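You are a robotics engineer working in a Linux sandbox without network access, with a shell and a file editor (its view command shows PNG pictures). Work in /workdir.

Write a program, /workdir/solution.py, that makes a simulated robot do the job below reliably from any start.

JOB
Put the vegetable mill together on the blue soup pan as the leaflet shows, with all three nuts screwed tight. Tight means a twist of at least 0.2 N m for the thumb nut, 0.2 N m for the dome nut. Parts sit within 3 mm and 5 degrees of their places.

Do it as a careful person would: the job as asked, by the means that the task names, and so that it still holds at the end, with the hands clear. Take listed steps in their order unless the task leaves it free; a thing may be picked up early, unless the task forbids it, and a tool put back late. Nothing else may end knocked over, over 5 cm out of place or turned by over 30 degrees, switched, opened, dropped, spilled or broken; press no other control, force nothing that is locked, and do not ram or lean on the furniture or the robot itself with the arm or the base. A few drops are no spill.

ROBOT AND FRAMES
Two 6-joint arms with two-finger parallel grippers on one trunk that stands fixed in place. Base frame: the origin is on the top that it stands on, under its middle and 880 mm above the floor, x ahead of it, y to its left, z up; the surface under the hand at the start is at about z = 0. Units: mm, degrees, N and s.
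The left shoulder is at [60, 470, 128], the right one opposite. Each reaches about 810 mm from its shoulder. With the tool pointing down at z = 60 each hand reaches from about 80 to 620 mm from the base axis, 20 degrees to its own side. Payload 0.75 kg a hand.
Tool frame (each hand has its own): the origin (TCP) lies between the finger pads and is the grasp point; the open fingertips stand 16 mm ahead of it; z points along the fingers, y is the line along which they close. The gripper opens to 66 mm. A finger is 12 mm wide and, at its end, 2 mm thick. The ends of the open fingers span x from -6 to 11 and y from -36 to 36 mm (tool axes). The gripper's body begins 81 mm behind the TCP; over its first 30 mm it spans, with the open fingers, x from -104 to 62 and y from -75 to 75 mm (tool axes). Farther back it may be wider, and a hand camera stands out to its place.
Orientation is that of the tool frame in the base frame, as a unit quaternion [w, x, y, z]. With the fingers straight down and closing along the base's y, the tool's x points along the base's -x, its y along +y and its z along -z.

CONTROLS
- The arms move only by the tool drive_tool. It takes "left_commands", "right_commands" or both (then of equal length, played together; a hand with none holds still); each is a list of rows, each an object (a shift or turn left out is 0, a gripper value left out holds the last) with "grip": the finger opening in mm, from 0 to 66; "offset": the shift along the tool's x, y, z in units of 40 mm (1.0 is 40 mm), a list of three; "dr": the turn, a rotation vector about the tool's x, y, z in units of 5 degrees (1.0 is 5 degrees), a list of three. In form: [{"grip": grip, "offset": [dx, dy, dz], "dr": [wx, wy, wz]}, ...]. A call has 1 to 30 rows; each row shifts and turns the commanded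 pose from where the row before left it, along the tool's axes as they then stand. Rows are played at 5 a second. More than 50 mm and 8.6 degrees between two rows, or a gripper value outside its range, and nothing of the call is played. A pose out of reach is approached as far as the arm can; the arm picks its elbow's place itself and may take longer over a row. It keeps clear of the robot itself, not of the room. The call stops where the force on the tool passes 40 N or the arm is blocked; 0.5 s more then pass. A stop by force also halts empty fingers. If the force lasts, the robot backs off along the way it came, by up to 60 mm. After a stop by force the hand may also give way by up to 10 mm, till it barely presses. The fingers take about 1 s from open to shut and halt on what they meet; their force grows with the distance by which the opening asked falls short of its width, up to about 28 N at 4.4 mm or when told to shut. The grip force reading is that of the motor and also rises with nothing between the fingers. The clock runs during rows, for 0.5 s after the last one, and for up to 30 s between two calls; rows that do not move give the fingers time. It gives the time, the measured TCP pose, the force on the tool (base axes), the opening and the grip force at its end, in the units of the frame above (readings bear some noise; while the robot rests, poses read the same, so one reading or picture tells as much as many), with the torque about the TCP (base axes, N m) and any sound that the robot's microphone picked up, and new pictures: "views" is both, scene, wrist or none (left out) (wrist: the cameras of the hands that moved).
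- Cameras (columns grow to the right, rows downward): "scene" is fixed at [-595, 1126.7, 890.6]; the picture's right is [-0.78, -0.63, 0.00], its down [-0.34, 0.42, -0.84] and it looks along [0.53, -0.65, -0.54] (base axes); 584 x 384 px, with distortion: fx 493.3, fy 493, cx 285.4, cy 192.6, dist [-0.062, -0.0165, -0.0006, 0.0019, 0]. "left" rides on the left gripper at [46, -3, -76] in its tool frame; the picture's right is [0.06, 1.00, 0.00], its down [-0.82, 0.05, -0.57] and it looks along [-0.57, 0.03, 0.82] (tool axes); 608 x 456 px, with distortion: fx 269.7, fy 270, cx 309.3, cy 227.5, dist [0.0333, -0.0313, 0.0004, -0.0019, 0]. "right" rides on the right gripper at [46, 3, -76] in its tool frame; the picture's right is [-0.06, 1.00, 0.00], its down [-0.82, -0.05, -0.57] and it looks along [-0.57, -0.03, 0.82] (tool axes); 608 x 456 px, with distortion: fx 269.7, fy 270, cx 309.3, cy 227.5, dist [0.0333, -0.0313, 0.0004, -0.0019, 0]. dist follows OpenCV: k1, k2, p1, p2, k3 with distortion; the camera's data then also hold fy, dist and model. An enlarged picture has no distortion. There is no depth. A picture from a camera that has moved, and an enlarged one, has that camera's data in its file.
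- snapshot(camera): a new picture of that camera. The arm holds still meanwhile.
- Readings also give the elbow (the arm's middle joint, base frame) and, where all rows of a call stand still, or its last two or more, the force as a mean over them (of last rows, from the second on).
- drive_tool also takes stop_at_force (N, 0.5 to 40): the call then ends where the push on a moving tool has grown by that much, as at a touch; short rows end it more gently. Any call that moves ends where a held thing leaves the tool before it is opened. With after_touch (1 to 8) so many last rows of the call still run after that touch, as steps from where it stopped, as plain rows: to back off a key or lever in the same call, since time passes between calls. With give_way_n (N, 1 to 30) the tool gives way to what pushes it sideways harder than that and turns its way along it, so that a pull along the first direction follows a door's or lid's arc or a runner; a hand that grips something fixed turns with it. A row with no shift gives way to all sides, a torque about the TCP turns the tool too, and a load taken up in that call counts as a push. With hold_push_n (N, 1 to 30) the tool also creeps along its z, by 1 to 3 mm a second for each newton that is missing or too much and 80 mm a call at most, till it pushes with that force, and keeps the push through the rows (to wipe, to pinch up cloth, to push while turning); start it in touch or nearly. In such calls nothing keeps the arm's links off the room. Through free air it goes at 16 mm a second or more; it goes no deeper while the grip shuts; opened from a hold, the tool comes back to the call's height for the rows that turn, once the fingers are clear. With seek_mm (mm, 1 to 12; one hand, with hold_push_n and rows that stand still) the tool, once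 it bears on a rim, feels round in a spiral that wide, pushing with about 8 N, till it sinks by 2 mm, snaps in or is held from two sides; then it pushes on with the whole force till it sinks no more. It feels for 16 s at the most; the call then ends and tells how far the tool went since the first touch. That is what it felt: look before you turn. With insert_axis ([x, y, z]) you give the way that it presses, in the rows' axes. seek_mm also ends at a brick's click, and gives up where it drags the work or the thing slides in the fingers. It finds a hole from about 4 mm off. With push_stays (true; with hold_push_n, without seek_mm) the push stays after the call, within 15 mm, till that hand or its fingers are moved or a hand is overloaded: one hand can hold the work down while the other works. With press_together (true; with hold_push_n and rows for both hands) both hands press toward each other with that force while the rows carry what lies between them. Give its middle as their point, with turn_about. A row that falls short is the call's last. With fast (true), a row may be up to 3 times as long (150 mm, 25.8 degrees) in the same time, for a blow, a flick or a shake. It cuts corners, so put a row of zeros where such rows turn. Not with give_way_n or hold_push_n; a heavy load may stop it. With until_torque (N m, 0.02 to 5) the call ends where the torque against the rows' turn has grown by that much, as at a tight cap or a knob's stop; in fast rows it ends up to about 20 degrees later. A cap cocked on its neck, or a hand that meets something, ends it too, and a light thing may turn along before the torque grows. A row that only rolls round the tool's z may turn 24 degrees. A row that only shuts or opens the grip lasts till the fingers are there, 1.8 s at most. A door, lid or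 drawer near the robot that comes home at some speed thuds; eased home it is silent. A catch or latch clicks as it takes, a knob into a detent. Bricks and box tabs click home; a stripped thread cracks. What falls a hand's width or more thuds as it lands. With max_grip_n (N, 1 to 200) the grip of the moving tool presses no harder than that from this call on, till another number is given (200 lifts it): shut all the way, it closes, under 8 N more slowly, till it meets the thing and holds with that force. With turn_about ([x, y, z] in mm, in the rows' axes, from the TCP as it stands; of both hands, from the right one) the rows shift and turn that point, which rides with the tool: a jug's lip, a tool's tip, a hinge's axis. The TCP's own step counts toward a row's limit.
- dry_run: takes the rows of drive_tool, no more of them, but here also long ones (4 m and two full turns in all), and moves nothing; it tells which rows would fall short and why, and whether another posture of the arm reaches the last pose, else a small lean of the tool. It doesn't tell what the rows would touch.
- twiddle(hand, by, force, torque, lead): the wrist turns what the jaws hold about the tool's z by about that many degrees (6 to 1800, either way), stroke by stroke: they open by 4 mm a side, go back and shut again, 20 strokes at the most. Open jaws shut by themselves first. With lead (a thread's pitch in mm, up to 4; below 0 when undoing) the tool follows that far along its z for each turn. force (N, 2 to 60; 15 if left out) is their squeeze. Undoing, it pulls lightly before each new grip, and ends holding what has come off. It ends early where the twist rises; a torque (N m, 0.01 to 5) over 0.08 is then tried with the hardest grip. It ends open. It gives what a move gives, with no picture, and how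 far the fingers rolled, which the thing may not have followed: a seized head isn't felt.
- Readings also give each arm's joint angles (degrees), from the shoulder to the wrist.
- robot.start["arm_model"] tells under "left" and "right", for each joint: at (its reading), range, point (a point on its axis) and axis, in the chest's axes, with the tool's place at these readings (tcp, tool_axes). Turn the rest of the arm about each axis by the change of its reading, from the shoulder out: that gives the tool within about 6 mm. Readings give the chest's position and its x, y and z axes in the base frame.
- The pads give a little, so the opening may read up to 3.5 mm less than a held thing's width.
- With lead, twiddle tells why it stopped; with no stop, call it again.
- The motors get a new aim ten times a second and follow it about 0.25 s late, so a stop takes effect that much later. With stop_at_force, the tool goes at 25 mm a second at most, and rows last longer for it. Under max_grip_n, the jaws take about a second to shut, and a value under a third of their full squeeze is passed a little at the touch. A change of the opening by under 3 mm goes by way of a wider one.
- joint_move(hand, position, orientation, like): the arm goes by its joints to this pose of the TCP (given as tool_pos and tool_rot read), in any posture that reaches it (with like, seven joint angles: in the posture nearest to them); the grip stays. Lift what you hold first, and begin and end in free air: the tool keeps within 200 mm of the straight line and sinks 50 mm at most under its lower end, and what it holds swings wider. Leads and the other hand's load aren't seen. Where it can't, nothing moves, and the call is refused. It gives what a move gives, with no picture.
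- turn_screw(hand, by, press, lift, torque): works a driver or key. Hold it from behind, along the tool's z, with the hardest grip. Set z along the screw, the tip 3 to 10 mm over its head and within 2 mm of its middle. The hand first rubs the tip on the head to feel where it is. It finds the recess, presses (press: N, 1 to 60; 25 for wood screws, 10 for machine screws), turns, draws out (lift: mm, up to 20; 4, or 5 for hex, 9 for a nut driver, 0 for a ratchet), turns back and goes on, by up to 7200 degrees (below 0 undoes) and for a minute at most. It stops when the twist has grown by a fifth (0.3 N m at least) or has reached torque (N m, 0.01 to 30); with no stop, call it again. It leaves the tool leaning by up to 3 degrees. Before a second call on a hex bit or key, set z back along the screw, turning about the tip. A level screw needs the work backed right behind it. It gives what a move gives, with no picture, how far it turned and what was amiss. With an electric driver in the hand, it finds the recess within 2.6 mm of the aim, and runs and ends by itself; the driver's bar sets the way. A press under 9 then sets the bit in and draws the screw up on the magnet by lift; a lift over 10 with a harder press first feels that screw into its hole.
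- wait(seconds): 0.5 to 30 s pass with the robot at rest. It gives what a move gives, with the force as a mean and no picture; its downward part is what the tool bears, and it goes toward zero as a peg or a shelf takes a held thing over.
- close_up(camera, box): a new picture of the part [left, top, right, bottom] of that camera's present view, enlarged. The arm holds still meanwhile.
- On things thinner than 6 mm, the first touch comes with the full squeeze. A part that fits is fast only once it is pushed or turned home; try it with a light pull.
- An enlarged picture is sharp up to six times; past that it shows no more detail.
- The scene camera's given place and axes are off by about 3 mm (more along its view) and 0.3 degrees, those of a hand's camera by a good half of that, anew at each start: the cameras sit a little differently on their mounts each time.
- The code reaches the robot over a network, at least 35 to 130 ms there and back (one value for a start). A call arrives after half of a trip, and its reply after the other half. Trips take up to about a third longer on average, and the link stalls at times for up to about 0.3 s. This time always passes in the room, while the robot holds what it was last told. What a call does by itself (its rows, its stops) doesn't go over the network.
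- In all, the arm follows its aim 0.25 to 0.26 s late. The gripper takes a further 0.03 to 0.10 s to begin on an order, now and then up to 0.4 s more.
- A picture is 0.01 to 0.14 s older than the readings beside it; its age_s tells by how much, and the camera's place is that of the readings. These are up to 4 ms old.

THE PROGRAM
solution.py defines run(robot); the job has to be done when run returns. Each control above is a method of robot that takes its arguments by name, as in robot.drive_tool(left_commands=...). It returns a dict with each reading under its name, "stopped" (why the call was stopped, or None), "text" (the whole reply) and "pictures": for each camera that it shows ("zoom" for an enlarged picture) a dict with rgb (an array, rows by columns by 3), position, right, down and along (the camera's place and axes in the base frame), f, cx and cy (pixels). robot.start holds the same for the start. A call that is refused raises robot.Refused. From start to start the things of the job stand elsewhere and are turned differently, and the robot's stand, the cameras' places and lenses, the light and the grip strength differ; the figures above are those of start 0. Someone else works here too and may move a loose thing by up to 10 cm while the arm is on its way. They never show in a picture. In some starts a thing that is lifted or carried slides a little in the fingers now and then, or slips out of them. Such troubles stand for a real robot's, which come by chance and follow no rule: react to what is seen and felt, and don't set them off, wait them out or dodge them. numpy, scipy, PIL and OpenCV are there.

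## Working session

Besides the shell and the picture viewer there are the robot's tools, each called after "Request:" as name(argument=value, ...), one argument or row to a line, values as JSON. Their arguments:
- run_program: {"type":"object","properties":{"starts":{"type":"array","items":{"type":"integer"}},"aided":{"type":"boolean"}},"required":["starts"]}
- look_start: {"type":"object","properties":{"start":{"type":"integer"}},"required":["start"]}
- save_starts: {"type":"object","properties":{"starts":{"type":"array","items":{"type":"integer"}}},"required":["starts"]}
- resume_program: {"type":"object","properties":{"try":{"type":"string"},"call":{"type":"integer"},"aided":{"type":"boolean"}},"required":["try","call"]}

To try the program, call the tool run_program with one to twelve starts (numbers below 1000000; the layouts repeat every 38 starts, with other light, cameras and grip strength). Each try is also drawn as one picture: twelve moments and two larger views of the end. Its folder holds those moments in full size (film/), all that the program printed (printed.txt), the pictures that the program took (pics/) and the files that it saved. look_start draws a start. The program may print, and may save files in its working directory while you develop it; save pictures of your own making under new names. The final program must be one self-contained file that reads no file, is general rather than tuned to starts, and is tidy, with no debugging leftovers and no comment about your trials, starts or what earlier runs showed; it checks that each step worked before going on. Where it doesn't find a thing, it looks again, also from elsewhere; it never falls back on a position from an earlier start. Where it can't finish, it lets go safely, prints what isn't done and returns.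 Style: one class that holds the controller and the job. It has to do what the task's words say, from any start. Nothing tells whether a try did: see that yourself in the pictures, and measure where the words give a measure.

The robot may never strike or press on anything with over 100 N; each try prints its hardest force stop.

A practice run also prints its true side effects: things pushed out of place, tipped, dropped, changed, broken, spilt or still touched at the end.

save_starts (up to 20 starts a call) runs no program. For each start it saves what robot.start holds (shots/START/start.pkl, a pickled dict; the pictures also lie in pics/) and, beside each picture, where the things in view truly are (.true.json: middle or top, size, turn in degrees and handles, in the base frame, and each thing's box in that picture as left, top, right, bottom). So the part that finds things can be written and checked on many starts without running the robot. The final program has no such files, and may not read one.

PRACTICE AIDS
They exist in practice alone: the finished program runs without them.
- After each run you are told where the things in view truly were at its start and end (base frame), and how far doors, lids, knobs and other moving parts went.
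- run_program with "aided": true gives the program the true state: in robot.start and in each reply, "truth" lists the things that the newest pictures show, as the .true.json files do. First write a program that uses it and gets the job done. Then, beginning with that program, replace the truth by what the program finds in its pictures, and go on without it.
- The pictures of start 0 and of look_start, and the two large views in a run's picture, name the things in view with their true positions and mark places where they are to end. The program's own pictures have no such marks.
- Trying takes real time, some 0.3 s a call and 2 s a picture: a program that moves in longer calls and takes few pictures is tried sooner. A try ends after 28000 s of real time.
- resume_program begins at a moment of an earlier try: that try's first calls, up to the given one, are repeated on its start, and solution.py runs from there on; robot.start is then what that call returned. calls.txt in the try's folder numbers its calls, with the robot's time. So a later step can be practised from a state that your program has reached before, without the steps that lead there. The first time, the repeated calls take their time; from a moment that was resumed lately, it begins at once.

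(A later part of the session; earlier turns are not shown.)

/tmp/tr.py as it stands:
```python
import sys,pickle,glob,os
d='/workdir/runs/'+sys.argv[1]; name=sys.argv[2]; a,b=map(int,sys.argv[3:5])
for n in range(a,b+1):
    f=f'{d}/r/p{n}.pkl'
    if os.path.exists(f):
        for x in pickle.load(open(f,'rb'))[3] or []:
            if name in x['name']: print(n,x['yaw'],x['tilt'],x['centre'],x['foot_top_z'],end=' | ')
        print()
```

Request:
run_program(
  starts=[153,155,157,162,165,166,169,171,172,175,177,180],
  aided=true,
)

```text
start 153: the program ran to its end; ended at 1457 s after 1128 calls; force stops 0; side effects: none; picture: runs/050_start153/film.png
truly, at the start (base frame, mm): enamel soup pan middle [331.0, 178.0, 43.0], turned -84.0 degrees; mill bowl middle [347.0, 508.0, 47.0], turned -170.0 degrees; sieve disc middle [288.0, -30.0, 18.0], turned 90.0 degrees; mill paddle middle [432.0, -30.0, 62.0], turned 90.0 degrees; mill spring middle [475.0, -188.0, 29.0], turned 90.0 degrees; cross bar middle [360.0, -133.0, 25.0], turned 0.0 degrees; mill crank middle [267.0, -188.0, 34.0], turned -180.0 degrees; thumb nut middle [121.0, -135.0, 8.0], turned 80.0 degrees; thumb nut middle [83.0, -202.0, 8.0], turned 25.0 degrees; dome nut middle [391.0, -188.0, 19.0], turned 41.0 degrees; mill parts board middle [360.0, -88.0, 13.0], turned -90.0 degrees; reamer middle [670.0, -10.0, 171.0], turned to 0.0 degrees (shut 0.0, open 90.0); vegetable mill leaflet middle [353.0, -459.0, 133.0], turned -92.0 degrees; switch middle [614.0, 192.0, 20.0], turned to -7.0 degrees (shut -7.0, open 7.0); switch middle [552.0, -282.0, 22.0], turned to -7.0 degrees (shut -7.0, open 7.0); citrus press middle [641.0, -10.0, 108.0], turned -90.0 degrees
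truly, at the end (base frame, mm): enamel soup pan middle [328.0, 184.0, 43.0], turned -85.0 degrees; mill bowl middle [372.0, 187.0, 120.0], turned 95.0 degrees; sieve disc middle [328.0, 182.0, 85.0], turned 104.0 degrees; mill paddle middle [328.0, 183.0, 131.0], turned 95.0 degrees; mill spring middle [329.0, 183.0, 126.0], turned 72.0 degrees; cross bar middle [328.0, 183.0, 151.0], turned 95.0 degrees; mill crank middle [324.0, 217.0, 182.0], turned 96.0 degrees; thumb nut middle [319.0, 291.0, 163.0], turned 78.0 degrees; thumb nut middle [338.0, 76.0, 163.0], turned 52.0 degrees; dome nut middle [328.0, 184.0, 180.0], turned 58.0 degrees; vegetable mill leaflet middle [353.0, -459.0, 133.0], turned -92.0 degrees
truly, parts that move: reamer turns from 0 (shut) to 90 (open) degrees: 0 at the start, 0 to 0 on the way, 0 at the end; switch turns from -7 (shut) to 7 (open) degrees: -7 at the start, -7 to -7 on the way, -7 at the end; switch turns from -7 (shut) to 7 (open) degrees: -7 at the start, -7 to -7 on the way, -7 at the end; lid turns from 0 (shut) to 88 (open) degrees: -0 at the start, -0 to -0 on the way, -0 at the end; switch turns from -7 (shut) to 7 (open) degrees: -7 at the start, -7 to -7 on the way, -7 at the end; arm turns from 80 (shut) to 0 (open) degrees: 79.9 at the start, 79.9 to 79.9 on the way, 79.9 at the end; lever turns from 0 (shut) to 85 (open) degrees: 0.1 at the start, 0.1 to 0.1 on the way, 0.1 at the end; second upper bench drawer from the left slides from 0 (shut) to 405 (open) mm: 0 at the start, 0 to 0 on the way, 0 at the end
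Setback: the nut 1 does not go down.
Setback: the nut 2 does not go home.
Setback: the nut 2 does not go home.
Setback: the nut 2 does not go home.

start 155: the program ran to its end; ended at 366 s after 291 calls; force stops 0; side effects: none; picture: runs/050_start155/film.png
truly, at the start (base frame, mm): enamel soup pan middle [360.0, 220.0, 43.0], turned -90.0 degrees; mill bowl middle [372.0, 504.0, 47.0], turned -174.0 degrees; sieve disc middle [148.0, 136.0, 9.0], turned 9.0 degrees; mill paddle middle [432.0, 20.0, 62.0], turned 90.0 degrees; mill spring middle [475.0, -138.0, 29.0], turned 90.0 degrees; cross bar middle [360.0, -83.0, 25.0], turned 0.0 degrees; mill crank middle [267.0, -138.0, 34.0], turned -180.0 degrees; thumb nut middle [148.0, 21.0, 8.0], turned -7.0 degrees; thumb nut middle [345.0, 4.0, 17.0], turned 176.0 degrees; dome nut middle [96.0, -57.0, 10.0], turned -109.0 degrees; mill parts board middle [360.0, -38.0, 13.0], turned -90.0 degrees; switch middle [614.0, 242.0, 20.0], turned to -7.0 degrees (shut -7.0, open 7.0); vegetable mill leaflet middle [350.0, -391.0, 133.0], turned -92.0 degrees; reamer middle [670.0, 40.0, 171.0], turned to 0.0 degrees (shut 0.0, open 90.0); raclette pan middle [644.0, 314.0, 47.0], turned -90.0 degrees; switch middle [552.0, -232.0, 22.0], turned to -7.0 degrees (shut -7.0, open 7.0)
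truly, at the end (base frame, mm): enamel soup pan middle [360.0, 220.0, 43.0], turned -90.0 degrees; mill bowl middle [402.0, 222.0, 120.0], turned 90.0 degrees; sieve disc middle [359.0, 222.0, 85.0], turned 26.0 degrees; mill paddle middle [359.0, 223.0, 131.0], turned -91.0 degrees; mill spring middle [359.0, 224.0, 126.0], turned 102.0 degrees; cross bar middle [353.0, -34.0, 13.0], turned -9.0 degrees; mill crank middle [267.0, -138.0, 34.0], turned 180.0 degrees; thumb nut middle [148.0, 21.0, 8.0], turned -7.0 degrees; thumb nut middle [345.0, 4.0, 17.0], turned 176.0 degrees; dome nut middle [96.0, -57.0, 10.0], turned -109.0 degrees; vegetable mill leaflet middle [350.0, -391.0, 133.0], turned -92.0 degrees; fourth upper bench drawer from the left middle [163.0, -401.0, -126.0], slid to 0.0 (shut 0.0, open 405.0)
truly, parts that move: switch turns from -7 (shut) to 7 (open) degrees: -7 at the start, -7 to -7 on the way, -7 at the end; reamer turns from 0 (shut) to 90 (open) degrees: 0 at the start, 0 to 0 on the way, 0 at the end; switch turns from -7 (shut) to 7 (open) degrees: -7 at the start, -7 to -7 on the way, -7 at the end; arm turns from 80 (shut) to 0 (open) degrees: 79.9 at the start, 79.9 to 79.9 on the way, 79.9 at the end; switch turns from -7 (shut) to 7 (open) degrees: -7 at the start, -7 to -7 on the way, -7 at the end; fourth upper bench drawer from the left slides from 0 (shut) to 405 (open) mm: 0 at the start, 0 to 0 on the way, 0 at the end; lid turns from 0 (shut) to 88 (open) degrees: -0 at the start, -0 to -0 on the way, -0 at the end; third upper bench drawer from the left slides from 0 (shut) to 405 (open) mm: 0 at the start, 0 to 0 on the way, 0 at the end
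Setback: the views do not agree.
Setback: stopped in row 9 (left hand): the held thing left the tool; the commanded pose is now the measured one.
Setback: no hand can move the bar.
Setback: no hand can move the bar.
Setback: no hand can move the bar.
Setback: no hand can move the bar.
Setback: no hand can move the bar.
Setback: no hand can move the bar.
Setback: no hand can move the bar.
Setback: no hand can move the bar.
Setback: no hand can move the bar.
Setback: no hand can move the bar.
Not done: put the bar in place; screw thumb nut 1 tight; screw thumb nut 2 tight; put the crank in place; screw the dome nut tight; turn the crank along the bar; centre the bowl.

start 157: the program ran to its end; ended at 1097 s after 864 calls; force stops 0; side effects: none; picture: runs/050_start157/film.png
truly, at the start (base frame, mm): enamel soup pan middle [313.0, 242.0, 43.0], turned -177.0 degrees; mill bowl middle [308.0, 524.0, 47.0], turned 173.0 degrees; sieve disc middle [238.0, 20.0, 18.0], turned 90.0 degrees; mill paddle middle [382.0, 20.0, 62.0], turned 90.0 degrees; mill spring middle [425.0, -138.0, 29.0], turned 90.0 degrees; cross bar middle [310.0, -83.0, 25.0], turned 0.0 degrees; mill crank middle [39.0, -174.0, 25.0], turned 66.0 degrees; thumb nut middle [287.0, -135.0, 17.0], turned 11.0 degrees; thumb nut middle [385.0, -137.0, 17.0], turned 110.0 degrees; dome nut middle [53.0, -88.0, 10.0], turned 55.0 degrees; mill parts board middle [310.0, -38.0, 13.0], turned -90.0 degrees; reamer middle [620.0, 40.0, 171.0], turned to 0.0 degrees (shut 0.0, open 90.0); vegetable mill leaflet middle [294.0, -403.0, 133.0], turned -85.0 degrees; switch middle [564.0, 242.0, 20.0], turned to -7.0 degrees (shut -7.0, open 7.0); citrus press middle [591.0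, 40.0, 108.0], turned -90.0 degrees; switch middle [502.0, -232.0, 22.0], turned to -7.0 degrees (shut -7.0, open 7.0)
truly, at the end (base frame, mm): enamel soup pan middle [315.0, 242.0, 43.0], turned -178.0 degrees; mill bowl middle [313.0, 285.0, 120.0], turned -178.0 degrees; sieve disc middle [315.0, 242.0, 85.0], turned 114.0 degrees; mill paddle middle [314.0, 241.0, 131.0], turned -179.0 degrees; mill spring middle [314.0, 241.0, 126.0], turned -108.0 degrees; cross bar middle [314.0, 241.0, 151.0], turned 2.0 degrees; mill crank middle [280.0, 239.0, 182.0], turned -177.0 degrees; thumb nut middle [206.0, 236.0, 163.0], turned 156.0 degrees; thumb nut middle [422.0, 245.0, 163.0], turned 79.0 degrees; dome nut middle [313.0, 241.0, 180.0], turned 146.0 degrees; vegetable mill leaflet middle [294.0, -403.0, 133.0], turned -85.0 degrees
truly, parts that move: reamer turns from 0 (shut) to 90 (open) degrees: 0 at the start, 0 to 0 on the way, 0 at the end; switch turns from -7 (shut) to 7 (open) degrees: -7 at the start, -7 to -7 on the way, -7 at the end; switch turns from -7 (shut) to 7 (open) degrees: -7 at the start, -7 to -7 on the way, -7 at the end; switch turns from -7 (shut) to 7 (open) degrees: -7 at the start, -7 to -7 on the way, -7 at the end; arm turns from 80 (shut) to 0 (open) degrees: 79.9 at the start, 79.9 to 79.9 on the way, 79.9 at the end; lid turns from 0 (shut) to 88 (open) degrees: -0 at the start, -0 to -0 on the way, -0 at the end; sandwich press switch turns from -7 (shut) to 7 (open) degrees: -7 at the start, -7 to -7 on the way, -7 at the end; lever turns from 0 (shut) to 85 (open) degrees: 0.1 at the start, 0.1 to 0.1 on the way, 0.1 at the end

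start 162: the program ran to its end; ended at 1251 s after 972 calls; force stops 0; side effects: none; picture: runs/050_start162/film.png
truly, at the start (base frame, mm): enamel soup pan middle [310.0, 320.0, 43.0], turned -90.0 degrees; mill bowl middle [300.0, 604.0, 47.0], turned 180.0 degrees; sieve disc middle [238.0, 120.0, 18.0], turned 90.0 degrees; mill paddle middle [382.0, 120.0, 62.0], turned 90.0 degrees; mill spring middle [425.0, -38.0, 29.0], turned 90.0 degrees; cross bar middle [310.0, 17.0, 25.0], turned 0.0 degrees; mill crank middle [81.0, 8.0, 25.0], turned -80.0 degrees; thumb nut middle [229.0, -45.0, 17.0], turned -31.0 degrees; thumb nut middle [375.0, -42.0, 17.0], turned -63.0 degrees; dome nut middle [286.0, -38.0, 19.0], turned 90.0 degrees; mill parts board middle [310.0, 62.0, 13.0], turned -90.0 degrees; switch middle [502.0, -132.0, 22.0], turned to -7.0 degrees (shut -7.0, open 7.0); vegetable mill leaflet middle [303.0, -307.0, 133.0], turned -89.0 degrees; lid middle [619.0, -120.0, 120.0], turned to -0.0 degrees (shut 0.0, open 88.0); reamer middle [620.0, 140.0, 171.0], turned to 0.0 degrees (shut 0.0, open 90.0); egg cooker middle [614.0, -120.0, 37.0], turned -90.0 degrees
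truly, at the end (base frame, mm): enamel soup pan middle [309.0, 320.0, 43.0], turned -90.0 degrees; mill bowl middle [352.0, 322.0, 120.0], turned 90.0 degrees; sieve disc middle [309.0, 321.0, 85.0], turned 129.0 degrees; mill paddle middle [309.0, 321.0, 131.0], turned 90.0 degrees; mill spring middle [308.0, 322.0, 126.0], turned -21.0 degrees; cross bar middle [309.0, 321.0, 151.0], turned -90.0 degrees; mill crank middle [307.0, 355.0, 183.0], turned 91.0 degrees; thumb nut middle [308.0, 430.0, 163.0], turned 39.0 degrees; thumb nut middle [309.0, 214.0, 163.0], turned -21.0 degrees; dome nut middle [308.0, 322.0, 180.0], turned 72.0 degrees; vegetable mill leaflet middle [303.0, -307.0, 133.0], turned -89.0 degrees
truly, parts that move: switch turns from -7 (shut) to 7 (open) degrees: -7 at the start, -7 to -7 on the way, -7 at the end; lid turns from 0 (shut) to 88 (open) degrees: -0 at the start, -0 to -0 on the way, -0 at the end; reamer turns from 0 (shut) to 90 (open) degrees: 0 at the start, 0 to 0 on the way, 0 at the end; switch turns from -7 (shut) to 7 (open) degrees: -7 at the start, -7 to -7 on the way, -7 at the end; switch turns from -7 (shut) to 7 (open) degrees: -7 at the start, -7 to -7 on the way, -7 at the end; arm turns from 80 (shut) to 0 (open) degrees: 79.9 at the start, 79.9 to 79.9 on the way, 79.9 at the end; third upper bench drawer from the left slides from 0 (shut) to 405 (open) mm: 0 at the start, 0 to 0 on the way, 0 at the end; lid turns from 0 (shut) to 88 (open) degrees: -0 at the start, -0 to -0 on the way, -0 at the end
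Setback: the bar does not go home.
Setback: the bar does not go home.
Setback: the bar does not go home.
Setback: the bar does not go home.

start 165: the program ran to its end; ended at 1281 s after 921 calls; force stops 0; side effects: none; picture: runs/050_start165/film.png
truly, at the start (base frame, mm): enamel soup pan middle [353.0, 294.0, 43.0], turned -87.0 degrees; mill bowl middle [342.0, 602.0, 47.0], turned -163.0 degrees; sieve disc middle [288.0, 70.0, 18.0], turned 90.0 degrees; mill paddle middle [432.0, 70.0, 62.0], turned 90.0 degrees; mill spring middle [475.0, -88.0, 29.0], turned 90.0 degrees; cross bar middle [360.0, -33.0, 25.0], turned 0.0 degrees; mill crank middle [159.0, 85.0, 25.0], turned 89.0 degrees; thumb nut middle [428.0, -88.0, 17.0], turned 90.0 degrees; thumb nut middle [101.0, 7.0, 8.0], turned -98.0 degrees; dome nut middle [207.0, 250.0, 10.0], turned -36.0 degrees; vegetable mill leaflet middle [316.0, -371.0, 133.0], turned -110.0 degrees; switch middle [614.0, 292.0, 20.0], turned to -7.0 degrees (shut -7.0, open 7.0); raclette pan middle [644.0, 364.0, 47.0], turned -90.0 degrees; raclette pan middle [644.0, 476.0, 47.0], turned -90.0 degrees; raclette grill middle [690.0, 420.0, 59.0], turned -90.0 degrees; switch middle [539.0, -530.0, 28.0], turned to -7.0 degrees (shut -7.0, open 7.0)
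truly, at the end (base frame, mm): enamel soup pan middle [352.0, 296.0, 43.0], turned -89.0 degrees; mill bowl middle [396.0, 296.0, 120.0], turned 92.0 degrees; sieve disc middle [353.0, 294.0, 85.0], turned 123.0 degrees; mill paddle middle [352.0, 294.0, 131.0], turned 90.0 degrees; mill spring middle [352.0, 295.0, 126.0], turned 33.0 degrees; cross bar middle [353.0, 294.0, 151.0], turned -88.0 degrees; mill crank middle [350.0, 328.0, 182.0], turned 92.0 degrees; thumb nut middle [349.0, 403.0, 163.0], turned 130.0 degrees; thumb nut middle [356.0, 187.0, 163.0], turned -174.0 degrees; dome nut middle [352.0, 296.0, 180.0], turned 164.0 degrees; vegetable mill leaflet middle [316.0, -371.0, 133.0], turned -110.0 degrees
truly, parts that move: switch turns from -7 (shut) to 7 (open) degrees: -7 at the start, -7 to -7 on the way, -7 at the end; switch turns from -7 (shut) to 7 (open) degrees: -7 at the start, -7 to -7 on the way, -7 at the end; switch turns from -7 (shut) to 7 (open) degrees: -7 at the start, -7 to -7 on the way, -7 at the end; reamer turns from 0 (shut) to 90 (open) degrees: 0 at the start, 0 to 0 on the way, 0 at the end; lever turns from 0 (shut) to 85 (open) degrees: 0.1 at the start, 0.1 to 0.1 on the way, 0.1 at the end; second upper bench drawer from the left slides from 0 (shut) to 405 (open) mm: 0 at the start, 0 to 0 on the way, 0 at the end; sandwich press switch turns from -7 (shut) to 7 (open) degrees: -7 at the start, -7 to -7 on the way, -7 at the end; lid turns from 0 (shut) to 100 (open) degrees: -0 at the start, -0 to -0 on the way, -0 at the end

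start 166: the program ran to its end; ended at 1252 s after 926 calls; force stops 0; side effects: none; picture: runs/050_start166/film.png
truly, at the start (base frame, mm): enamel soup pan middle [374.0, 239.0, 43.0], turned -92.0 degrees; mill bowl middle [379.0, 557.0, 47.0], turned -12.0 degrees; sieve disc middle [169.0, 67.0, 14.0], turned -169.0 degrees; mill paddle middle [432.0, 20.0, 62.0], turned 90.0 degrees; mill spring middle [475.0, -138.0, 29.0], turned 90.0 degrees; cross bar middle [360.0, -83.0, 25.0], turned 0.0 degrees; mill crank middle [111.0, -125.0, 25.0], turned -11.0 degrees; thumb nut middle [428.0, -138.0, 17.0], turned 90.0 degrees; thumb nut middle [333.0, 1.0, 17.0], turned -2.0 degrees; dome nut middle [294.0, -127.0, 19.0], turned 63.0 degrees; mill parts board middle [360.0, -38.0, 13.0], turned -90.0 degrees; vegetable mill leaflet middle [358.0, -401.0, 133.0], turned -93.0 degrees; switch middle [552.0, -232.0, 22.0], turned to -7.0 degrees (shut -7.0, open 7.0); switch middle [614.0, 242.0, 20.0], turned to -7.0 degrees (shut -7.0, open 7.0); lid middle [669.0, -220.0, 120.0], turned to -0.0 degrees (shut 0.0, open 88.0); reamer middle [670.0, 40.0, 171.0], turned to 0.0 degrees (shut 0.0, open 90.0)
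truly, at the end (base frame, mm): enamel soup pan middle [373.0, 240.0, 43.0], turned -92.0 degrees; mill bowl middle [329.0, 242.0, 120.0], turned -92.0 degrees; sieve disc middle [371.0, 239.0, 85.0], turned -127.0 degrees; mill paddle middle [371.0, 239.0, 131.0], turned -91.0 degrees; mill spring middle [372.0, 239.0, 126.0], turned 25.0 degrees; cross bar middle [372.0, 240.0, 151.0], turned -92.0 degrees; mill crank middle [371.0, 206.0, 183.0], turned -91.0 degrees; thumb nut middle [375.0, 348.0, 163.0], turned -106.0 degrees; thumb nut middle [369.0, 132.0, 163.0], turned -52.0 degrees; dome nut middle [371.0, 239.0, 180.0], turned 17.0 degrees; vegetable mill leaflet middle [358.0, -401.0, 133.0], turned -93.0 degrees; fourth upper bench drawer from the left middle [163.0, -401.0, -126.0], slid to 0.0 (shut 0.0, open 405.0)
truly, parts that move: switch turns from -7 (shut) to 7 (open) degrees: -7 at the start, -7 to -7 on the way, -7 at the end; switch turns from -7 (shut) to 7 (open) degrees: -7 at the start, -7 to -7 on the way, -7 at the end; lid turns from 0 (shut) to 88 (open) degrees: -0 at the start, -0 to -0 on the way, -0 at the end; reamer turns from 0 (shut) to 90 (open) degrees: 0 at the start, 0 to 0 on the way, 0 at the end; switch turns from -7 (shut) to 7 (open) degrees: -7 at the start, -7 to -7 on the way, -7 at the end; arm turns from 80 (shut) to 0 (open) degrees: 79.9 at the start, 79.9 to 79.9 on the way, 79.9 at the end; lever turns from 0 (shut) to 85 (open) degrees: 0.1 at the start, 0.1 to 0.1 on the way, 0.1 at the end; second upper bench drawer from the left slides from 0 (shut) to 405 (open) mm: 0 at the start, 0 to 0 on the way, 0 at the end

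start 169: the program ran to its end; ended at 1417 s after 1066 calls; force stops 0; side effects: none; picture: runs/050_start169/film.png
truly, at the start (base frame, mm): enamel soup pan middle [360.0, 32.0, 43.0], turned -85.0 degrees; mill bowl middle [335.0, 346.0, 47.0], turned -104.0 degrees; sieve disc middle [288.0, -180.0, 18.0], turned 90.0 degrees; mill paddle middle [432.0, -180.0, 62.0], turned 90.0 degrees; mill spring middle [475.0, -338.0, 29.0], turned 90.0 degrees; cross bar middle [360.0, -283.0, 25.0], turned 0.0 degrees; mill crank middle [71.0, -176.0, 25.0], turned -58.0 degrees; thumb nut middle [428.0, -338.0, 17.0], turned 90.0 degrees; thumb nut middle [176.0, -288.0, 8.0], turned 11.0 degrees; dome nut middle [322.0, -352.0, 19.0], turned 89.0 degrees; lever middle [412.0, 620.0, 189.0], turned to 0.1 degrees (shut 0.0, open 85.0); mill parts board middle [360.0, -238.0, 13.0], turned -90.0 degrees; nutcracker middle [335.0, 620.0, 34.0], turned -90.0 degrees; vegetable mill leaflet middle [318.0, -610.0, 133.0], turned -84.0 degrees; sandwich press plate middle [653.0, 560.0, 93.0], turned to -0.0 degrees (shut 0.0, open 100.0); switch middle [552.0, -432.0, 22.0], turned to -7.0 degrees (shut -7.0, open 7.0)
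truly, at the end (base frame, mm): enamel soup pan middle [359.0, 34.0, 43.0], turned -87.0 degrees; mill bowl middle [315.0, 31.0, 120.0], turned -87.0 degrees; sieve disc middle [358.0, 34.0, 85.0], turned 70.0 degrees; mill paddle middle [358.0, 34.0, 131.0], turned -87.0 degrees; mill spring middle [357.0, 33.0, 126.0], turned -143.0 degrees; cross bar middle [359.0, 34.0, 151.0], turned 93.0 degrees; mill crank middle [361.0, 0.0, 183.0], turned -86.0 degrees; thumb nut middle [354.0, 141.0, 163.0], turned 176.0 degrees; thumb nut middle [364.0, -74.0, 163.0], turned 24.0 degrees; dome nut middle [358.0, 33.0, 180.0], turned -172.0 degrees; vegetable mill leaflet middle [318.0, -610.0, 133.0], turned -84.0 degrees; lever middle [412.0, 620.0, 189.0], turned to 0.1 degrees (shut 0.0, open 85.0); mill parts board middle [360.0, -238.0, 13.0], turned -90.0 degrees; nutcracker middle [335.0, 620.0, 34.0], turned -90.0 degrees
truly, parts that move: lever turns from 0 (shut) to 85 (open) degrees: 0.1 at the start, 0.1 to 0.1 on the way, 0.1 at the end; sandwich press plate turns from 0 (shut) to 100 (open) degrees: -0 at the start, -0 to -0 on the way, -0 at the end; switch turns from -7 (shut) to 7 (open) degrees: -7 at the start, -7 to -7 on the way, -7 at the end; lid turns from 0 (shut) to 88 (open) degrees: -0 at the start, -0 to -0 on the way, -0 at the end; reamer turns from 0 (shut) to 90 (open) degrees: 0 at the start, 0 to 0 on the way, 0 at the end; arm turns from 80 (shut) to 0 (open) degrees: 79.9 at the start, 79.9 to 79.9 on the way, 79.9 at the end; sandwich press switch turns from -7 (shut) to 7 (open) degrees: -7 at the start, -7 to -7 on the way, -7 at the end; switch turns from -7 (shut) to 7 (open) degrees: -7 at the start, -7 to -7 on the way, -7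 at the end
Setback: the views do not agree.
Setback: stopped in row 7 (right hand): the held thing left the tool; the commanded pose is now the measured one.
Setback: the nut 1 does not go home.
Setback: the nut 2 does not go down.
Setback: the crank is not where it was.

start 171: the program ran to its end; ended at 1223 s after 926 calls; force stops 0; side effects: none; picture: runs/050_start171/film.png
truly, at the start (base frame, mm): enamel soup pan middle [333.0, 379.0, 43.0], turned -87.0 degrees; mill bowl middle [174.0, 682.0, 47.0], turned -97.0 degrees; sieve disc middle [238.0, 170.0, 18.0], turned 90.0 degrees; mill paddle middle [365.0, 146.0, 58.0], turned 180.0 degrees; mill spring middle [425.0, 12.0, 29.0], turned 90.0 degrees; cross bar middle [310.0, 67.0, 25.0], turned 0.0 degrees; mill crank middle [115.0, 42.0, 25.0], turned 176.0 degrees; thumb nut middle [378.0, 12.0, 17.0], turned 90.0 degrees; thumb nut middle [330.0, 12.0, 17.0], turned 90.0 degrees; dome nut middle [244.0, 17.0, 19.0], turned 102.0 degrees; vegetable mill leaflet middle [306.0, -251.0, 133.0], turned -88.0 degrees; lid middle [617.0, -370.0, 94.0], turned to -0.0 degrees (shut 0.0, open 100.0); reamer middle [620.0, 190.0, 171.0], turned to 0.0 degrees (shut 0.0, open 90.0); switch middle [564.0, 392.0, 20.0], turned to -7.0 degrees (shut -7.0, open 7.0); arm middle [682.0, 190.0, 367.0], turned to 79.9 degrees (shut 80.0, open 0.0); waffle iron middle [607.0, -370.0, 43.0], turned -90.0 degrees
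truly, at the end (base frame, mm): enamel soup pan middle [325.0, 335.0, 43.0], turned -90.0 degrees; mill bowl middle [282.0, 336.0, 120.0], turned -90.0 degrees; sieve disc middle [327.0, 336.0, 85.0], turned 175.0 degrees; mill paddle middle [327.0, 336.0, 131.0], turned -90.0 degrees; mill spring middle [327.0, 335.0, 126.0], turned 116.0 degrees; cross bar middle [326.0, 336.0, 151.0], turned -90.0 degrees; mill crank middle [328.0, 302.0, 182.0], turned -88.0 degrees; thumb nut middle [325.0, 228.0, 163.0], turned 14.0 degrees; thumb nut middle [326.0, 444.0, 163.0], turned -26.0 degrees; dome nut middle [327.0, 335.0, 180.0], turned 25.0 degrees; vegetable mill leaflet middle [306.0, -251.0, 133.0], turned -88.0 degrees
truly, parts that move: lid turns from 0 (shut) to 100 (open) degrees: -0 at the start, -0 to -0 on the way, -0 at the end; reamer turns from 0 (shut) to 90 (open) degrees: 0 at the start, 0 to 0 on the way, 0 at the end; switch turns from -7 (shut) to 7 (open) degrees: -7 at the start, -7 to -7 on the way, -7 at the end; arm turns from 80 (shut) to 0 (open) degrees: 79.9 at the start, 79.9 to 79.9 on the way, 79.9 at the end; lid turns from 0 (shut) to 100 (open) degrees: -0 at the start, -0 to -0 on the way, -0 at the end; lid turns from 0 (shut) to 88 (open) degrees: -0 at the start, -0 to -0 on the way, -0 at the end; switch turns from -7 (shut) to 7 (open) degrees: -7 at the start, -7 to -7 on the way, -7 at the end; switch turns from -7 (shut) to 7 (open) degrees: -7 at the start, -7 to -7 on the way, -7 at the end

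start 172: the program ran to its end; ended at 1144 s after 909 calls; force stops 0; side effects: none; picture: runs/050_start172/film.png
truly, at the start (base frame, mm): enamel soup pan middle [297.0, 345.0, 43.0], turned 4.0 degrees; mill bowl middle [289.0, 612.0, 47.0], turned 81.0 degrees; sieve disc middle [288.0, 120.0, 18.0], turned 90.0 degrees; mill paddle middle [432.0, 120.0, 62.0], turned 90.0 degrees; mill spring middle [475.0, -38.0, 29.0], turned 90.0 degrees; cross bar middle [360.0, 17.0, 25.0], turned 0.0 degrees; mill crank middle [267.0, -38.0, 34.0], turned -180.0 degrees; thumb nut middle [88.0, -85.0, 8.0], turned -119.0 degrees; thumb nut middle [62.0, 153.0, 8.0], turned -102.0 degrees; dome nut middle [154.0, -36.0, 10.0], turned -170.0 degrees; vegetable mill leaflet middle [370.0, -299.0, 133.0], turned -87.0 degrees; lid middle [667.0, -420.0, 94.0], turned to -0.0 degrees (shut 0.0, open 100.0)
truly, at the end (base frame, mm): enamel soup pan middle [290.0, 303.0, 43.0], turned 3.0 degrees; mill bowl middle [289.0, 347.0, 120.0], turned -177.0 degrees; sieve disc middle [291.0, 305.0, 85.0], turned 137.0 degrees; mill paddle middle [291.0, 304.0, 131.0], turned -177.0 degrees; mill spring middle [290.0, 304.0, 126.0], turned -4.0 degrees; cross bar middle [291.0, 304.0, 151.0], turned 3.0 degrees; mill crank middle [258.0, 302.0, 183.0], turned -176.0 degrees; thumb nut middle [399.0, 309.0, 163.0], turned -54.0 degrees; thumb nut middle [183.0, 298.0, 163.0], turned -110.0 degrees; dome nut middle [291.0, 304.0, 180.0], turned -19.0 degrees; vegetable mill leaflet middle [370.0, -299.0, 133.0], turned -87.0 degrees
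truly, parts that move: lid turns from 0 (shut) to 100 (open) degrees: -0 at the start, -0 to -0 on the way, -0 at the end; reamer turns from 0 (shut) to 90 (open) degrees: 0 at the start, 0 to 0 on the way, 0 at the end; arm turns from 80 (shut) to 0 (open) degrees: 79.9 at the start, 79.9 to 79.9 on the way, 79.9 at the end; switch turns from -7 (shut) to 7 (open) degrees: -7 at the start, -7 to -7 on the way, -7 at the end; third upper bench drawer from the left slides from 0 (shut) to 405 (open) mm: 0 at the start, 0 to 0 on the way, 0 at the end; third lower bench drawer from the left slides from 0 (shut) to 405 (open) mm: -0 at the start, -0 to -0 on the way, -0 at the end; sandwich press switch turns from -7 (shut) to 7 (open) degrees: -7 at the start, -7 to -7 on the way, -7 at the end; second lower bench drawer from the left slides from 0 (shut) to 405 (open) mm: 0 at the start, 0 to 0 on the way, 0 at the end
Setback: the nut 2 is not where it was.

start 175: the program ran to its end; ended at 1311 s after 1010 calls; force stops 0; side effects: none; picture: runs/050_start175/film.png
truly, at the start (base frame, mm): enamel soup pan middle [360.0, 170.0, 43.0], turned -90.0 degrees; mill bowl middle [356.0, 465.0, 47.0], turned 176.0 degrees; sieve disc middle [181.0, 75.0, 14.0], turned -105.0 degrees; mill paddle middle [432.0, -30.0, 62.0], turned 90.0 degrees; mill spring middle [475.0, -188.0, 29.0], turned 90.0 degrees; cross bar middle [360.0, -133.0, 25.0], turned 0.0 degrees; mill crank middle [72.0, -184.0, 25.0], turned -26.0 degrees; thumb nut middle [428.0, -188.0, 17.0], turned 90.0 degrees; thumb nut middle [380.0, -188.0, 17.0], turned 90.0 degrees; dome nut middle [204.0, -249.0, 10.0], turned -96.0 degrees; mill parts board middle [360.0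, -88.0, 13.0], turned -90.0 degrees; vegetable mill leaflet middle [346.0, -457.0, 133.0], turned -89.0 degrees; switch middle [614.0, 192.0, 20.0], turned to -7.0 degrees (shut -7.0, open 7.0); switch middle [552.0, -282.0, 22.0], turned to -7.0 degrees (shut -7.0, open 7.0); reamer middle [670.0, -10.0, 171.0], turned to 0.0 degrees (shut 0.0, open 90.0); citrus press middle [641.0, -10.0, 108.0], turned -90.0 degrees
truly, at the end (base frame, mm): enamel soup pan middle [360.0, 170.0, 43.0], turned -90.0 degrees; mill bowl middle [403.0, 171.0, 120.0], turned 91.0 degrees; sieve disc middle [360.0, 170.0, 85.0], turned -75.0 degrees; mill paddle middle [360.0, 170.0, 131.0], turned 91.0 degrees; mill spring middle [360.0, 171.0, 126.0], turned -54.0 degrees; cross bar middle [359.0, 170.0, 151.0], turned 90.0 degrees; mill crank middle [359.0, 205.0, 182.0], turned 90.0 degrees; thumb nut middle [358.0, 279.0, 163.0], turned -2.0 degrees; thumb nut middle [360.0, 63.0, 163.0], turned -171.0 degrees; dome nut middle [359.0, 172.0, 180.0], turned -124.0 degrees; vegetable mill leaflet middle [346.0, -457.0, 133.0], turned -89.0 degrees
truly, parts that move: switch turns from -7 (shut) to 7 (open) degrees: -7 at the start, -7 to -7 on the way, -7 at the end; switch turns from -7 (shut) to 7 (open) degrees: -7 at the start, -7 to -7 on the way, -7 at the end; reamer turns from 0 (shut) to 90 (open) degrees: 0 at the start, 0 to 0 on the way, 0 at the end; lid turns from 0 (shut) to 88 (open) degrees: -0 at the start, -0 to -0 on the way, -0 at the end; arm turns from 80 (shut) to 0 (open) degrees: 79.9 at the start, 79.9 to 79.9 on the way, 79.9 at the end; switch turns from -7 (shut) to 7 (open) degrees: -7 at the start, -7 to -7 on the way, -7 at the end; lever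 turns from 0 (shut) to 85 (open) degrees: 0.1 at the start, 0.1 to 0.1 on the way, 0.1 at the end; sandwich press switch turns from -7 (shut) to 7 (open) degrees: -7 at the start, -7 to -7 on the way, -7 at the end

start 177: the program ran to its end; ended at 1216 s after 892 calls; force stops 0; side effects: none; picture: runs/050_start177/film.png
truly, at the start (base frame, mm): enamel soup pan middle [299.0, 308.0, 43.0], turned -173.0 degrees; mill bowl middle [294.0, 617.0, 47.0], turned -161.0 degrees; sieve disc middle [238.0, 120.0, 18.0], turned 90.0 degrees; mill paddle middle [382.0, 120.0, 62.0], turned 90.0 degrees; mill spring middle [425.0, -38.0, 29.0], turned 90.0 degrees; cross bar middle [310.0, 17.0, 25.0], turned 0.0 degrees; mill crank middle [217.0, -38.0, 34.0], turned -180.0 degrees; thumb nut middle [378.0, -38.0, 17.0], turned 90.0 degrees; thumb nut middle [302.0, -45.0, 17.0], turned -85.0 degrees; dome nut middle [3.0, 134.0, 10.0], turned 148.0 degrees; mill parts board middle [310.0, 62.0, 13.0], turned -90.0 degrees; vegetable mill leaflet middle [294.0, -290.0, 133.0], turned -91.0 degrees; switch middle [502.0, -132.0, 22.0], turned to -7.0 degrees (shut -7.0, open 7.0); lid middle [619.0, -120.0, 120.0], turned to -0.0 degrees (shut 0.0, open 88.0); reamer middle [620.0, 140.0, 171.0], turned to 0.0 degrees (shut 0.0, open 90.0); egg cooker middle [614.0, -120.0, 37.0], turned -90.0 degrees
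truly, at the end (base frame, mm): enamel soup pan middle [296.0, 308.0, 43.0], turned -174.0 degrees; mill bowl middle [290.0, 352.0, 120.0], turned -173.0 degrees; sieve disc middle [296.0, 309.0, 85.0], turned 122.0 degrees; mill paddle middle [295.0, 308.0, 131.0], turned -175.0 degrees; mill spring middle [294.0, 308.0, 126.0], turned 53.0 degrees; cross bar middle [296.0, 308.0, 151.0], turned -173.0 degrees; mill crank middle [262.0, 302.0, 182.0], turned -172.0 degrees; thumb nut middle [403.0, 321.0, 163.0], turned 103.0 degrees; thumb nut middle [188.0, 296.0, 163.0], turned 161.0 degrees; dome nut middle [294.0, 307.0, 180.0], turned 35.0 degrees; vegetable mill leaflet middle [294.0, -290.0, 133.0], turned -91.0 degrees
truly, parts that move: switch turns from -7 (shut) to 7 (open) degrees: -7 at the start, -7 to -7 on the way, -7 at the end; lid turns from 0 (shut) to 88 (open) degrees: -0 at the start, -0 to -0 on the way, -0 at the end; reamer turns from 0 (shut) to 90 (open) degrees: 0 at the start, 0 to 0 on the way, 0 at the end; switch turns from -7 (shut) to 7 (open) degrees: -7 at the start, -7 to -7 on the way, -7 at the end; switch turns from -7 (shut) to 7 (open) degrees: -7 at the start, -7 to -7 on the way, -7 at the end; arm turns from 80 (shut) to 0 (open) degrees: 79.9 at the start, 79.9 to 79.9 on the way, 79.9 at the end; third upper bench drawer from the left slides from 0 (shut) to 405 (open) mm: 0 at the start, 0 to 0 on the way, 0 at the end; second upper bench drawer from the left slides from 0 (shut) to 405 (open) mm: 0 at the start, 0 to 0 on the way, 0 at the end
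Setback: stopped in row 8 (left hand): the held thing left the tool; the commanded pose is now the measured one.

start 180: the program ran to its end; ended at 507 s after 370 calls; force stops 0; side effects: none; picture: runs/050_start180/film.png
truly, at the start (base frame, mm): enamel soup pan middle [373.0, 122.0, 43.0], turned -88.0 degrees; mill bowl middle [316.0, 447.0, 47.0], turned -174.0 degrees; sieve disc middle [169.0, -43.0, 14.0], turned 106.0 degrees; mill paddle middle [432.0, -80.0, 62.0], turned 90.0 degrees; mill spring middle [475.0, -238.0, 29.0], turned 90.0 degrees; cross bar middle [360.0, -183.0, 25.0], turned 0.0 degrees; mill crank middle [267.0, -238.0, 34.0], turned -180.0 degrees; thumb nut middle [323.0, -57.0, 17.0], turned -148.0 degrees; thumb nut middle [279.0, -107.0, 17.0], turned -121.0 degrees; dome nut middle [161.0, -198.0, 10.0], turned -93.0 degrees; mill parts board middle [360.0, -138.0, 13.0], turned -90.0 degrees; vegetable mill leaflet middle [335.0, -515.0, 133.0], turned -97.0 degrees; switch middle [552.0, -332.0, 22.0], turned to -7.0 degrees (shut -7.0, open 7.0); switch middle [614.0, 142.0, 20.0], turned to -7.0 degrees (shut -7.0, open 7.0); lid middle [669.0, -320.0, 120.0], turned to -0.0 degrees (shut 0.0, open 88.0); reamer middle [670.0, -60.0, 171.0], turned to 0.0 degrees (shut 0.0, open 90.0)
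truly, at the end (base frame, mm): enamel soup pan middle [350.0, 159.0, 43.0], turned -87.0 degrees; mill bowl middle [306.0, 155.0, 120.0], turned -85.0 degrees; sieve disc middle [349.0, 160.0, 85.0], turned 150.0 degrees; mill paddle middle [348.0, 159.0, 131.0], turned -102.0 degrees; mill spring middle [348.0, 160.0, 126.0], turned -152.0 degrees; cross bar middle [285.0, -125.0, 22.0], turned 22.0 degrees; mill crank middle [266.0, -238.0, 34.0], turned 180.0 degrees; thumb nut middle [323.0, -57.0, 17.0], turned -148.0 degrees; thumb nut middle [279.0, -107.0, 17.0], turned -121.0 degrees; dome nut middle [161.0, -198.0, 10.0], turned -93.0 degrees; vegetable mill leaflet middle [335.0, -515.0, 133.0], turned -97.0 degrees; lever middle [412.0, 720.0, 189.0], turned to 0.1 degrees (shut 0.0, open 85.0)
truly, parts that move: switch turns from -7 (shut) to 7 (open) degrees: -7 at the start, -7 to -7 on the way, -7 at the end; switch turns from -7 (shut) to 7 (open) degrees: -7 at the start, -7 to -7 on the way, -7 at the end; lid turns from 0 (shut) to 88 (open) degrees: -0 at the start, -0 to -0 on the way, -0 at the end; reamer turns from 0 (shut) to 90 (open) degrees: 0 at the start, 0 to 0 on the way, 0 at the end; switch turns from -7 (shut) to 7 (open) degrees: -7 at the start, -7 to -7 on the way, -7 at the end; arm turns from 80 (shut) to 0 (open) degrees: 79.9 at the start, 79.9 to 79.9 on the way, 79.9 at the end; lever turns from 0 (shut) to 85 (open) degrees: 0.1 at the start, 0.1 to 0.1 on the way, 0.1 at the end; second upper bench drawer from the left slides from 0 (shut) to 405 (open) mm: 0 at the start, 0 to 0 on the way, 0 at the end
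Setback: stopped in row 10 (right hand): the held thing left the tool; the commanded pose is now the measured one.
Setback: no hand can move the bar.
Setback: no hand can move the bar.
Setback: no hand can move the bar.
Setback: no hand can move the bar.
Setback: no hand can move the bar.
Setback: no hand can move the bar.
Setback: no hand can move the bar.
Setback: no hand can move the bar.
Setback: no hand can move the bar.
Setback: no hand can move the bar.
Not done: put the bar in place; screw thumb nut 1 tight; screw thumb nut 2 tight; put the crank in place; screw the dome nut tight; turn the crank along the bar; centre the bowl.
```

```bash
cd /workdir; for r in 155 180; do grep -n "TROUBLE" runs/050_start$r/out.txt | head -3 | cut -c1-150; done; python3 /tmp/tr.py 050_start155 bar 200 291 | tail -12;  python3 /tmp/tr.py 050_start180 bar 300 370 | tail -12; sed -n 110,169p src/b_shapes.py
```

```text
42:36 TROUBLE the views do not agree @ ['get_bearings']
260:285 TROUBLE stopped in row 9 (left hand): the held thing left the tool; the commanded pose is now the measured one @ ['install', 'move', 'place', 
267:289 TROUBLE no hand can move the bar @ ['install', 'move', 'next_move']
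293:327 TROUBLE stopped in row 10 (right hand): the held thing left the tool; the commanded pose is now the measured one @ ['install', 'move', 'place'
326:368 TROUBLE no hand can move the bar @ ['install', 'move', 'next_move']
330:368 TROUBLE no hand can move the bar @ ['install', 'move', 'next_move']
216 0.0 0 [360.0, -83.0, 25.0] [21.0, 29.0] | 
223 0.0 0 [360.0, -83.0, 25.0] [21.0, 29.0] | 
225 0.0 0 [360.0, -83.0, 25.0] [21.0, 29.0] | 
227 0.0 0 [360.0, -83.0, 25.0] [21.0, 29.0] | 
228 0.0 0 [360.0, -83.0, 25.0] [21.0, 29.0] | 
264 0.0 0 [360.0, -83.0, 25.0] [21.0, 29.0] | 
268 0.0 0 [360.0, -83.0, 25.0] [21.0, 29.0] | 
271 0.0 0 [360.0, -83.0, 25.0] [21.0, 29.0] | 
273 0.0 0 [360.0, -83.0, 25.0] [21.0, 29.0] | 
275 0.0 0 [360.0, -83.0, 25.0] [21.0, 29.0] | 
284 0.0 1 [360.0, -80.0, 66.0] [62.0, 70.0] | 
289 -9.0 0 [353.0, -34.0, 13.0] [9.0, 17.0] | 
331 22.0 56 [285.0, -125.0, 22.0] [9.0, 35.0] | 
334 22.0 56 [285.0, -125.0, 22.0] [9.0, 35.0] | 
338 22.0 56 [285.0, -125.0, 22.0] [9.0, 35.0] | 
341 22.0 56 [285.0, -125.0, 22.0] [9.0, 35.0] | 
345 22.0 56 [285.0, -125.0, 22.0] [9.0, 35.0] | 
348 22.0 56 [285.0, -125.0, 22.0] [9.0, 35.0] | 
352 22.0 56 [285.0, -125.0, 22.0] [9.0, 35.0] | 
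355 22.0 56 [285.0, -125.0, 22.0] [9.0, 35.0] | 
358 22.0 56 [285.0, -125.0, 22.0] [9.0, 35.0] | 
361 22.0 56 [285.0, -125.0, 22.0] [9.0, 35.0] | 
365 22.0 56 [285.0, -125.0, 22.0] [9.0, 35.0] | 
368 22.0 56 [285.0, -125.0, 22.0] [9.0, 35.0] | 
# Each part has its origin at its foot, on its axis; that of the crank is under its square hole.
BOTH = (1, -1)
STUD, KNOB = 108, 66.5
NUTS = ('nut 1', 'nut 2')
PAGE = np.array([[1, 0, 0], [0, .5, -.866], [0, .866, .5]])
SHAPES = {
    'pan': shape(
        [ring(87.8, 85, 120), ring(82.7, 85, 120), ring(83.4, 6, 60)],
        [post(83.2, 10, 86.7, 75, 14)] + [((s * 108.8, -15, 68.6), 4.2, (s * 108.8, 15, 68.6), 4.2, 12) for s in BOTH]
        + [((s * 90, t * 23, 67.7), 4.2, (s * 106, t * 20, 67.6), 4.2, 6) for s in BOTH for t in BOTH],
        lathe((0, 3), (80.2, 3), (83, 83.5), (87.2, 83.5), (82.2, 0)),
        filling=[ring(85, z, 60) for z in (30, 58)]),
    'bowl': shape(
        [ring(98.1, 70, 120), ring(94.8, 70, 120), ring(49.8, 2.9, 80), ring(61.1, 11.9, 60), ring(92.2, 14.7, 80)]
        + [oblong(x, x + 30, -13.9, 13.9, 74.1, 10, 10) for x in (93, -123)]
        + [ring(2.2, 94, 6, s * STUD) for s in BOTH] + [oblong(-11, 11, -184.4, -113, z, 4, 16, 5) for z in (72.6, 61)],
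        [post(2.8, 77, 2.8, 92, 6, s * STUD) for s in BOTH],
        lathe((50.3, 0), (50.3, 2.6), (61.4, 2.6), (61.6, 11.6), (95.1, 69.7), (97.6, 69.7), (64.1, 14.4), (91.7, 14.4))
        + [skin for s in BOTH for skin in lathe((2.6, 73), (2.6, 92), x=s * STUD)],
        [box(x, x + 30, -13.9, 13.9, 70, 74.1) for x in (93, -123)] + [box(-11, 11, -184.4, -113, 61, 72.6)],
        [ring(61 + .587 * (z - 12), z, 60) for z in (26, 41, 56)]),
    'board': shape([oblong(-137.5, 137.5, -125, 125, z, 40, 40, 4) for z in (9, 0)],
                   blocks=[box(-137.3, 137.3, -124.8, 124.8, 0, 8.8)]),
    'leaflet': shape(
        [oblong(-210, 210, 2, 308, 0, 40, 30) @ np.kron(np.eye(2), PAGE.T)],
        blocks=[hull([PAGE @ (x, y, z) for x in (-209, 209) for y in (1, 296) for z in (-.5, -3)])],
        filling=[line((x, -9, -15), (x, 162, 281), 17) for x in range(-210, 211, 20)]
        + [line((x, 0, 0), (x, 193, 0), 12) for x in (-210, 210)]),
    'disc': shape([ring(60, 3, 100), ring(11.1, 18, 30), ring(4.2, 18, 20)], [post(11.1, 4, 11.1, 17, 6)],
                  lathe((59.5, 0), (59.5, 2.5), (10.8, 2.5), (10.8, 17.5), (0, 17.5))),
    'paddle': shape(
        [ring(10.8, 25.5, 24), ring(5.5, 78.4, 16), ring(2.1, 100.5, 6), ring(56, 3.6, 70, span=(-90, -360), rise=20.8),
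         line((0, -12, 22), (0, -56, 3.2), 36), line((12, 0, 24.2), (56, 0, 24.4), 36), oblong(-3.7, 3.7, -3.7, 3.7, 89, 5, 5)]
        + [line((s * 3.7, t * 3.7, 79.5), (s * 3.7, t * 3.7, 89), 4) for s in BOTH for t in BOTH],
        [post(5.5, 27.5, 5.5, 78.4, 16), post(2.9, 90, 2.9, 98, 5)],
        lathe((10.5, 25.2), (5.2, 25.2), (5.2, 78.1), (0, 78.1), (2.5, 89), (2.5, 99), (0, 99)),
        [box(-3.7, 3.7, -3.7, 3.7, 70, 89)]
        + [hull([rz(rad(-90 - angle)) @ point for angle in range(first, first + 46, 15)
                 for point in ((12, 0, 20), (55, 0, 2 + .077 * angle))]) for first in range(0, 270, 45)],
        [ring(30, 22, 16), ring(4, 0, 4)]),
    'spring': shape([ring(radius, z, count, rise=4.75) for radius, z, count in ((8.35, 35.25, 36), (6.95, 35.25, 30), (8.4, 0, 48))],
                    [post(8.8, 3, 8.8, 36, 10)], lathe((8, 3), (8, 34))),
    'bar': shape([oblong(-122, 122, -12.9, 12.9, z, 40, 5, 7) for z in (7.7, .3)] + [ring(6.1, 8, 24)]
                 + [ring(3.6, 8, 16, s * STUD) for s in BOTH], blocks=[box(-122, 122, -12.9, 12.9, .5, 7.5)]),
    'nut': shape([ring(13, z, 48, flute=.45) for z in (16, 5.1)] + [ring(3.1, 16, 16)],
                 skins=lathe((12.5, 5.1), (12.5, 15.7), (0, 15.7))),
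    'crank': shape(
        [oblong(-4, 4, -4, 4, 11.1, 5, 5), ring(7.8, 11.1, 12, KNOB), ring(11.4, 44.2, 16, KNOB), ring(7.1, 50, 14, KNOB)]
        + [line((0, s * 10.5, z), (KNOB, s * 10.5, z), 20) for s in BOTH for z in (11.1, 0)]
        + [ring(10.5, z, 10, x, span) for z in (11.1, 0) for x, span in ((-1.8, (90, 270)), (68, (-90, 90)))],
        [post(7.8, 11.1, 11.4, 30, 8, KNOB), post(11.4, 30, 11.4, 44.2, 4, KNOB)],
        lathe((7.5, 11.1), (11.1, 30), (11.1, 44.2), (6.8, 49.7), (0, 49.7), x=KNOB)
        + [skin for x in (-1.8, 68) for skin in lathe((10.1, 0), (10.1, 10.8), (0, 10.8), x=x)],
        [box(0, KNOB, -10.5, 10.5, 0, 11.1)]),
    'dome': shape([ring(12.5, .4, 48, flute=.4), ring(12.4, 13.5, 36), ring(11, 17.3, 36)], [post(12.8, 2, 12.8, 12, 5)],
                  lathe((12, .4), (12, 12.5), (10.7, 17), (0, 17)), filling=[ring(4, 20, 4)]),
}
SHAPES['nut 1'] = SHAPES['nut 2'] = SHAPES.pop('nut')
```

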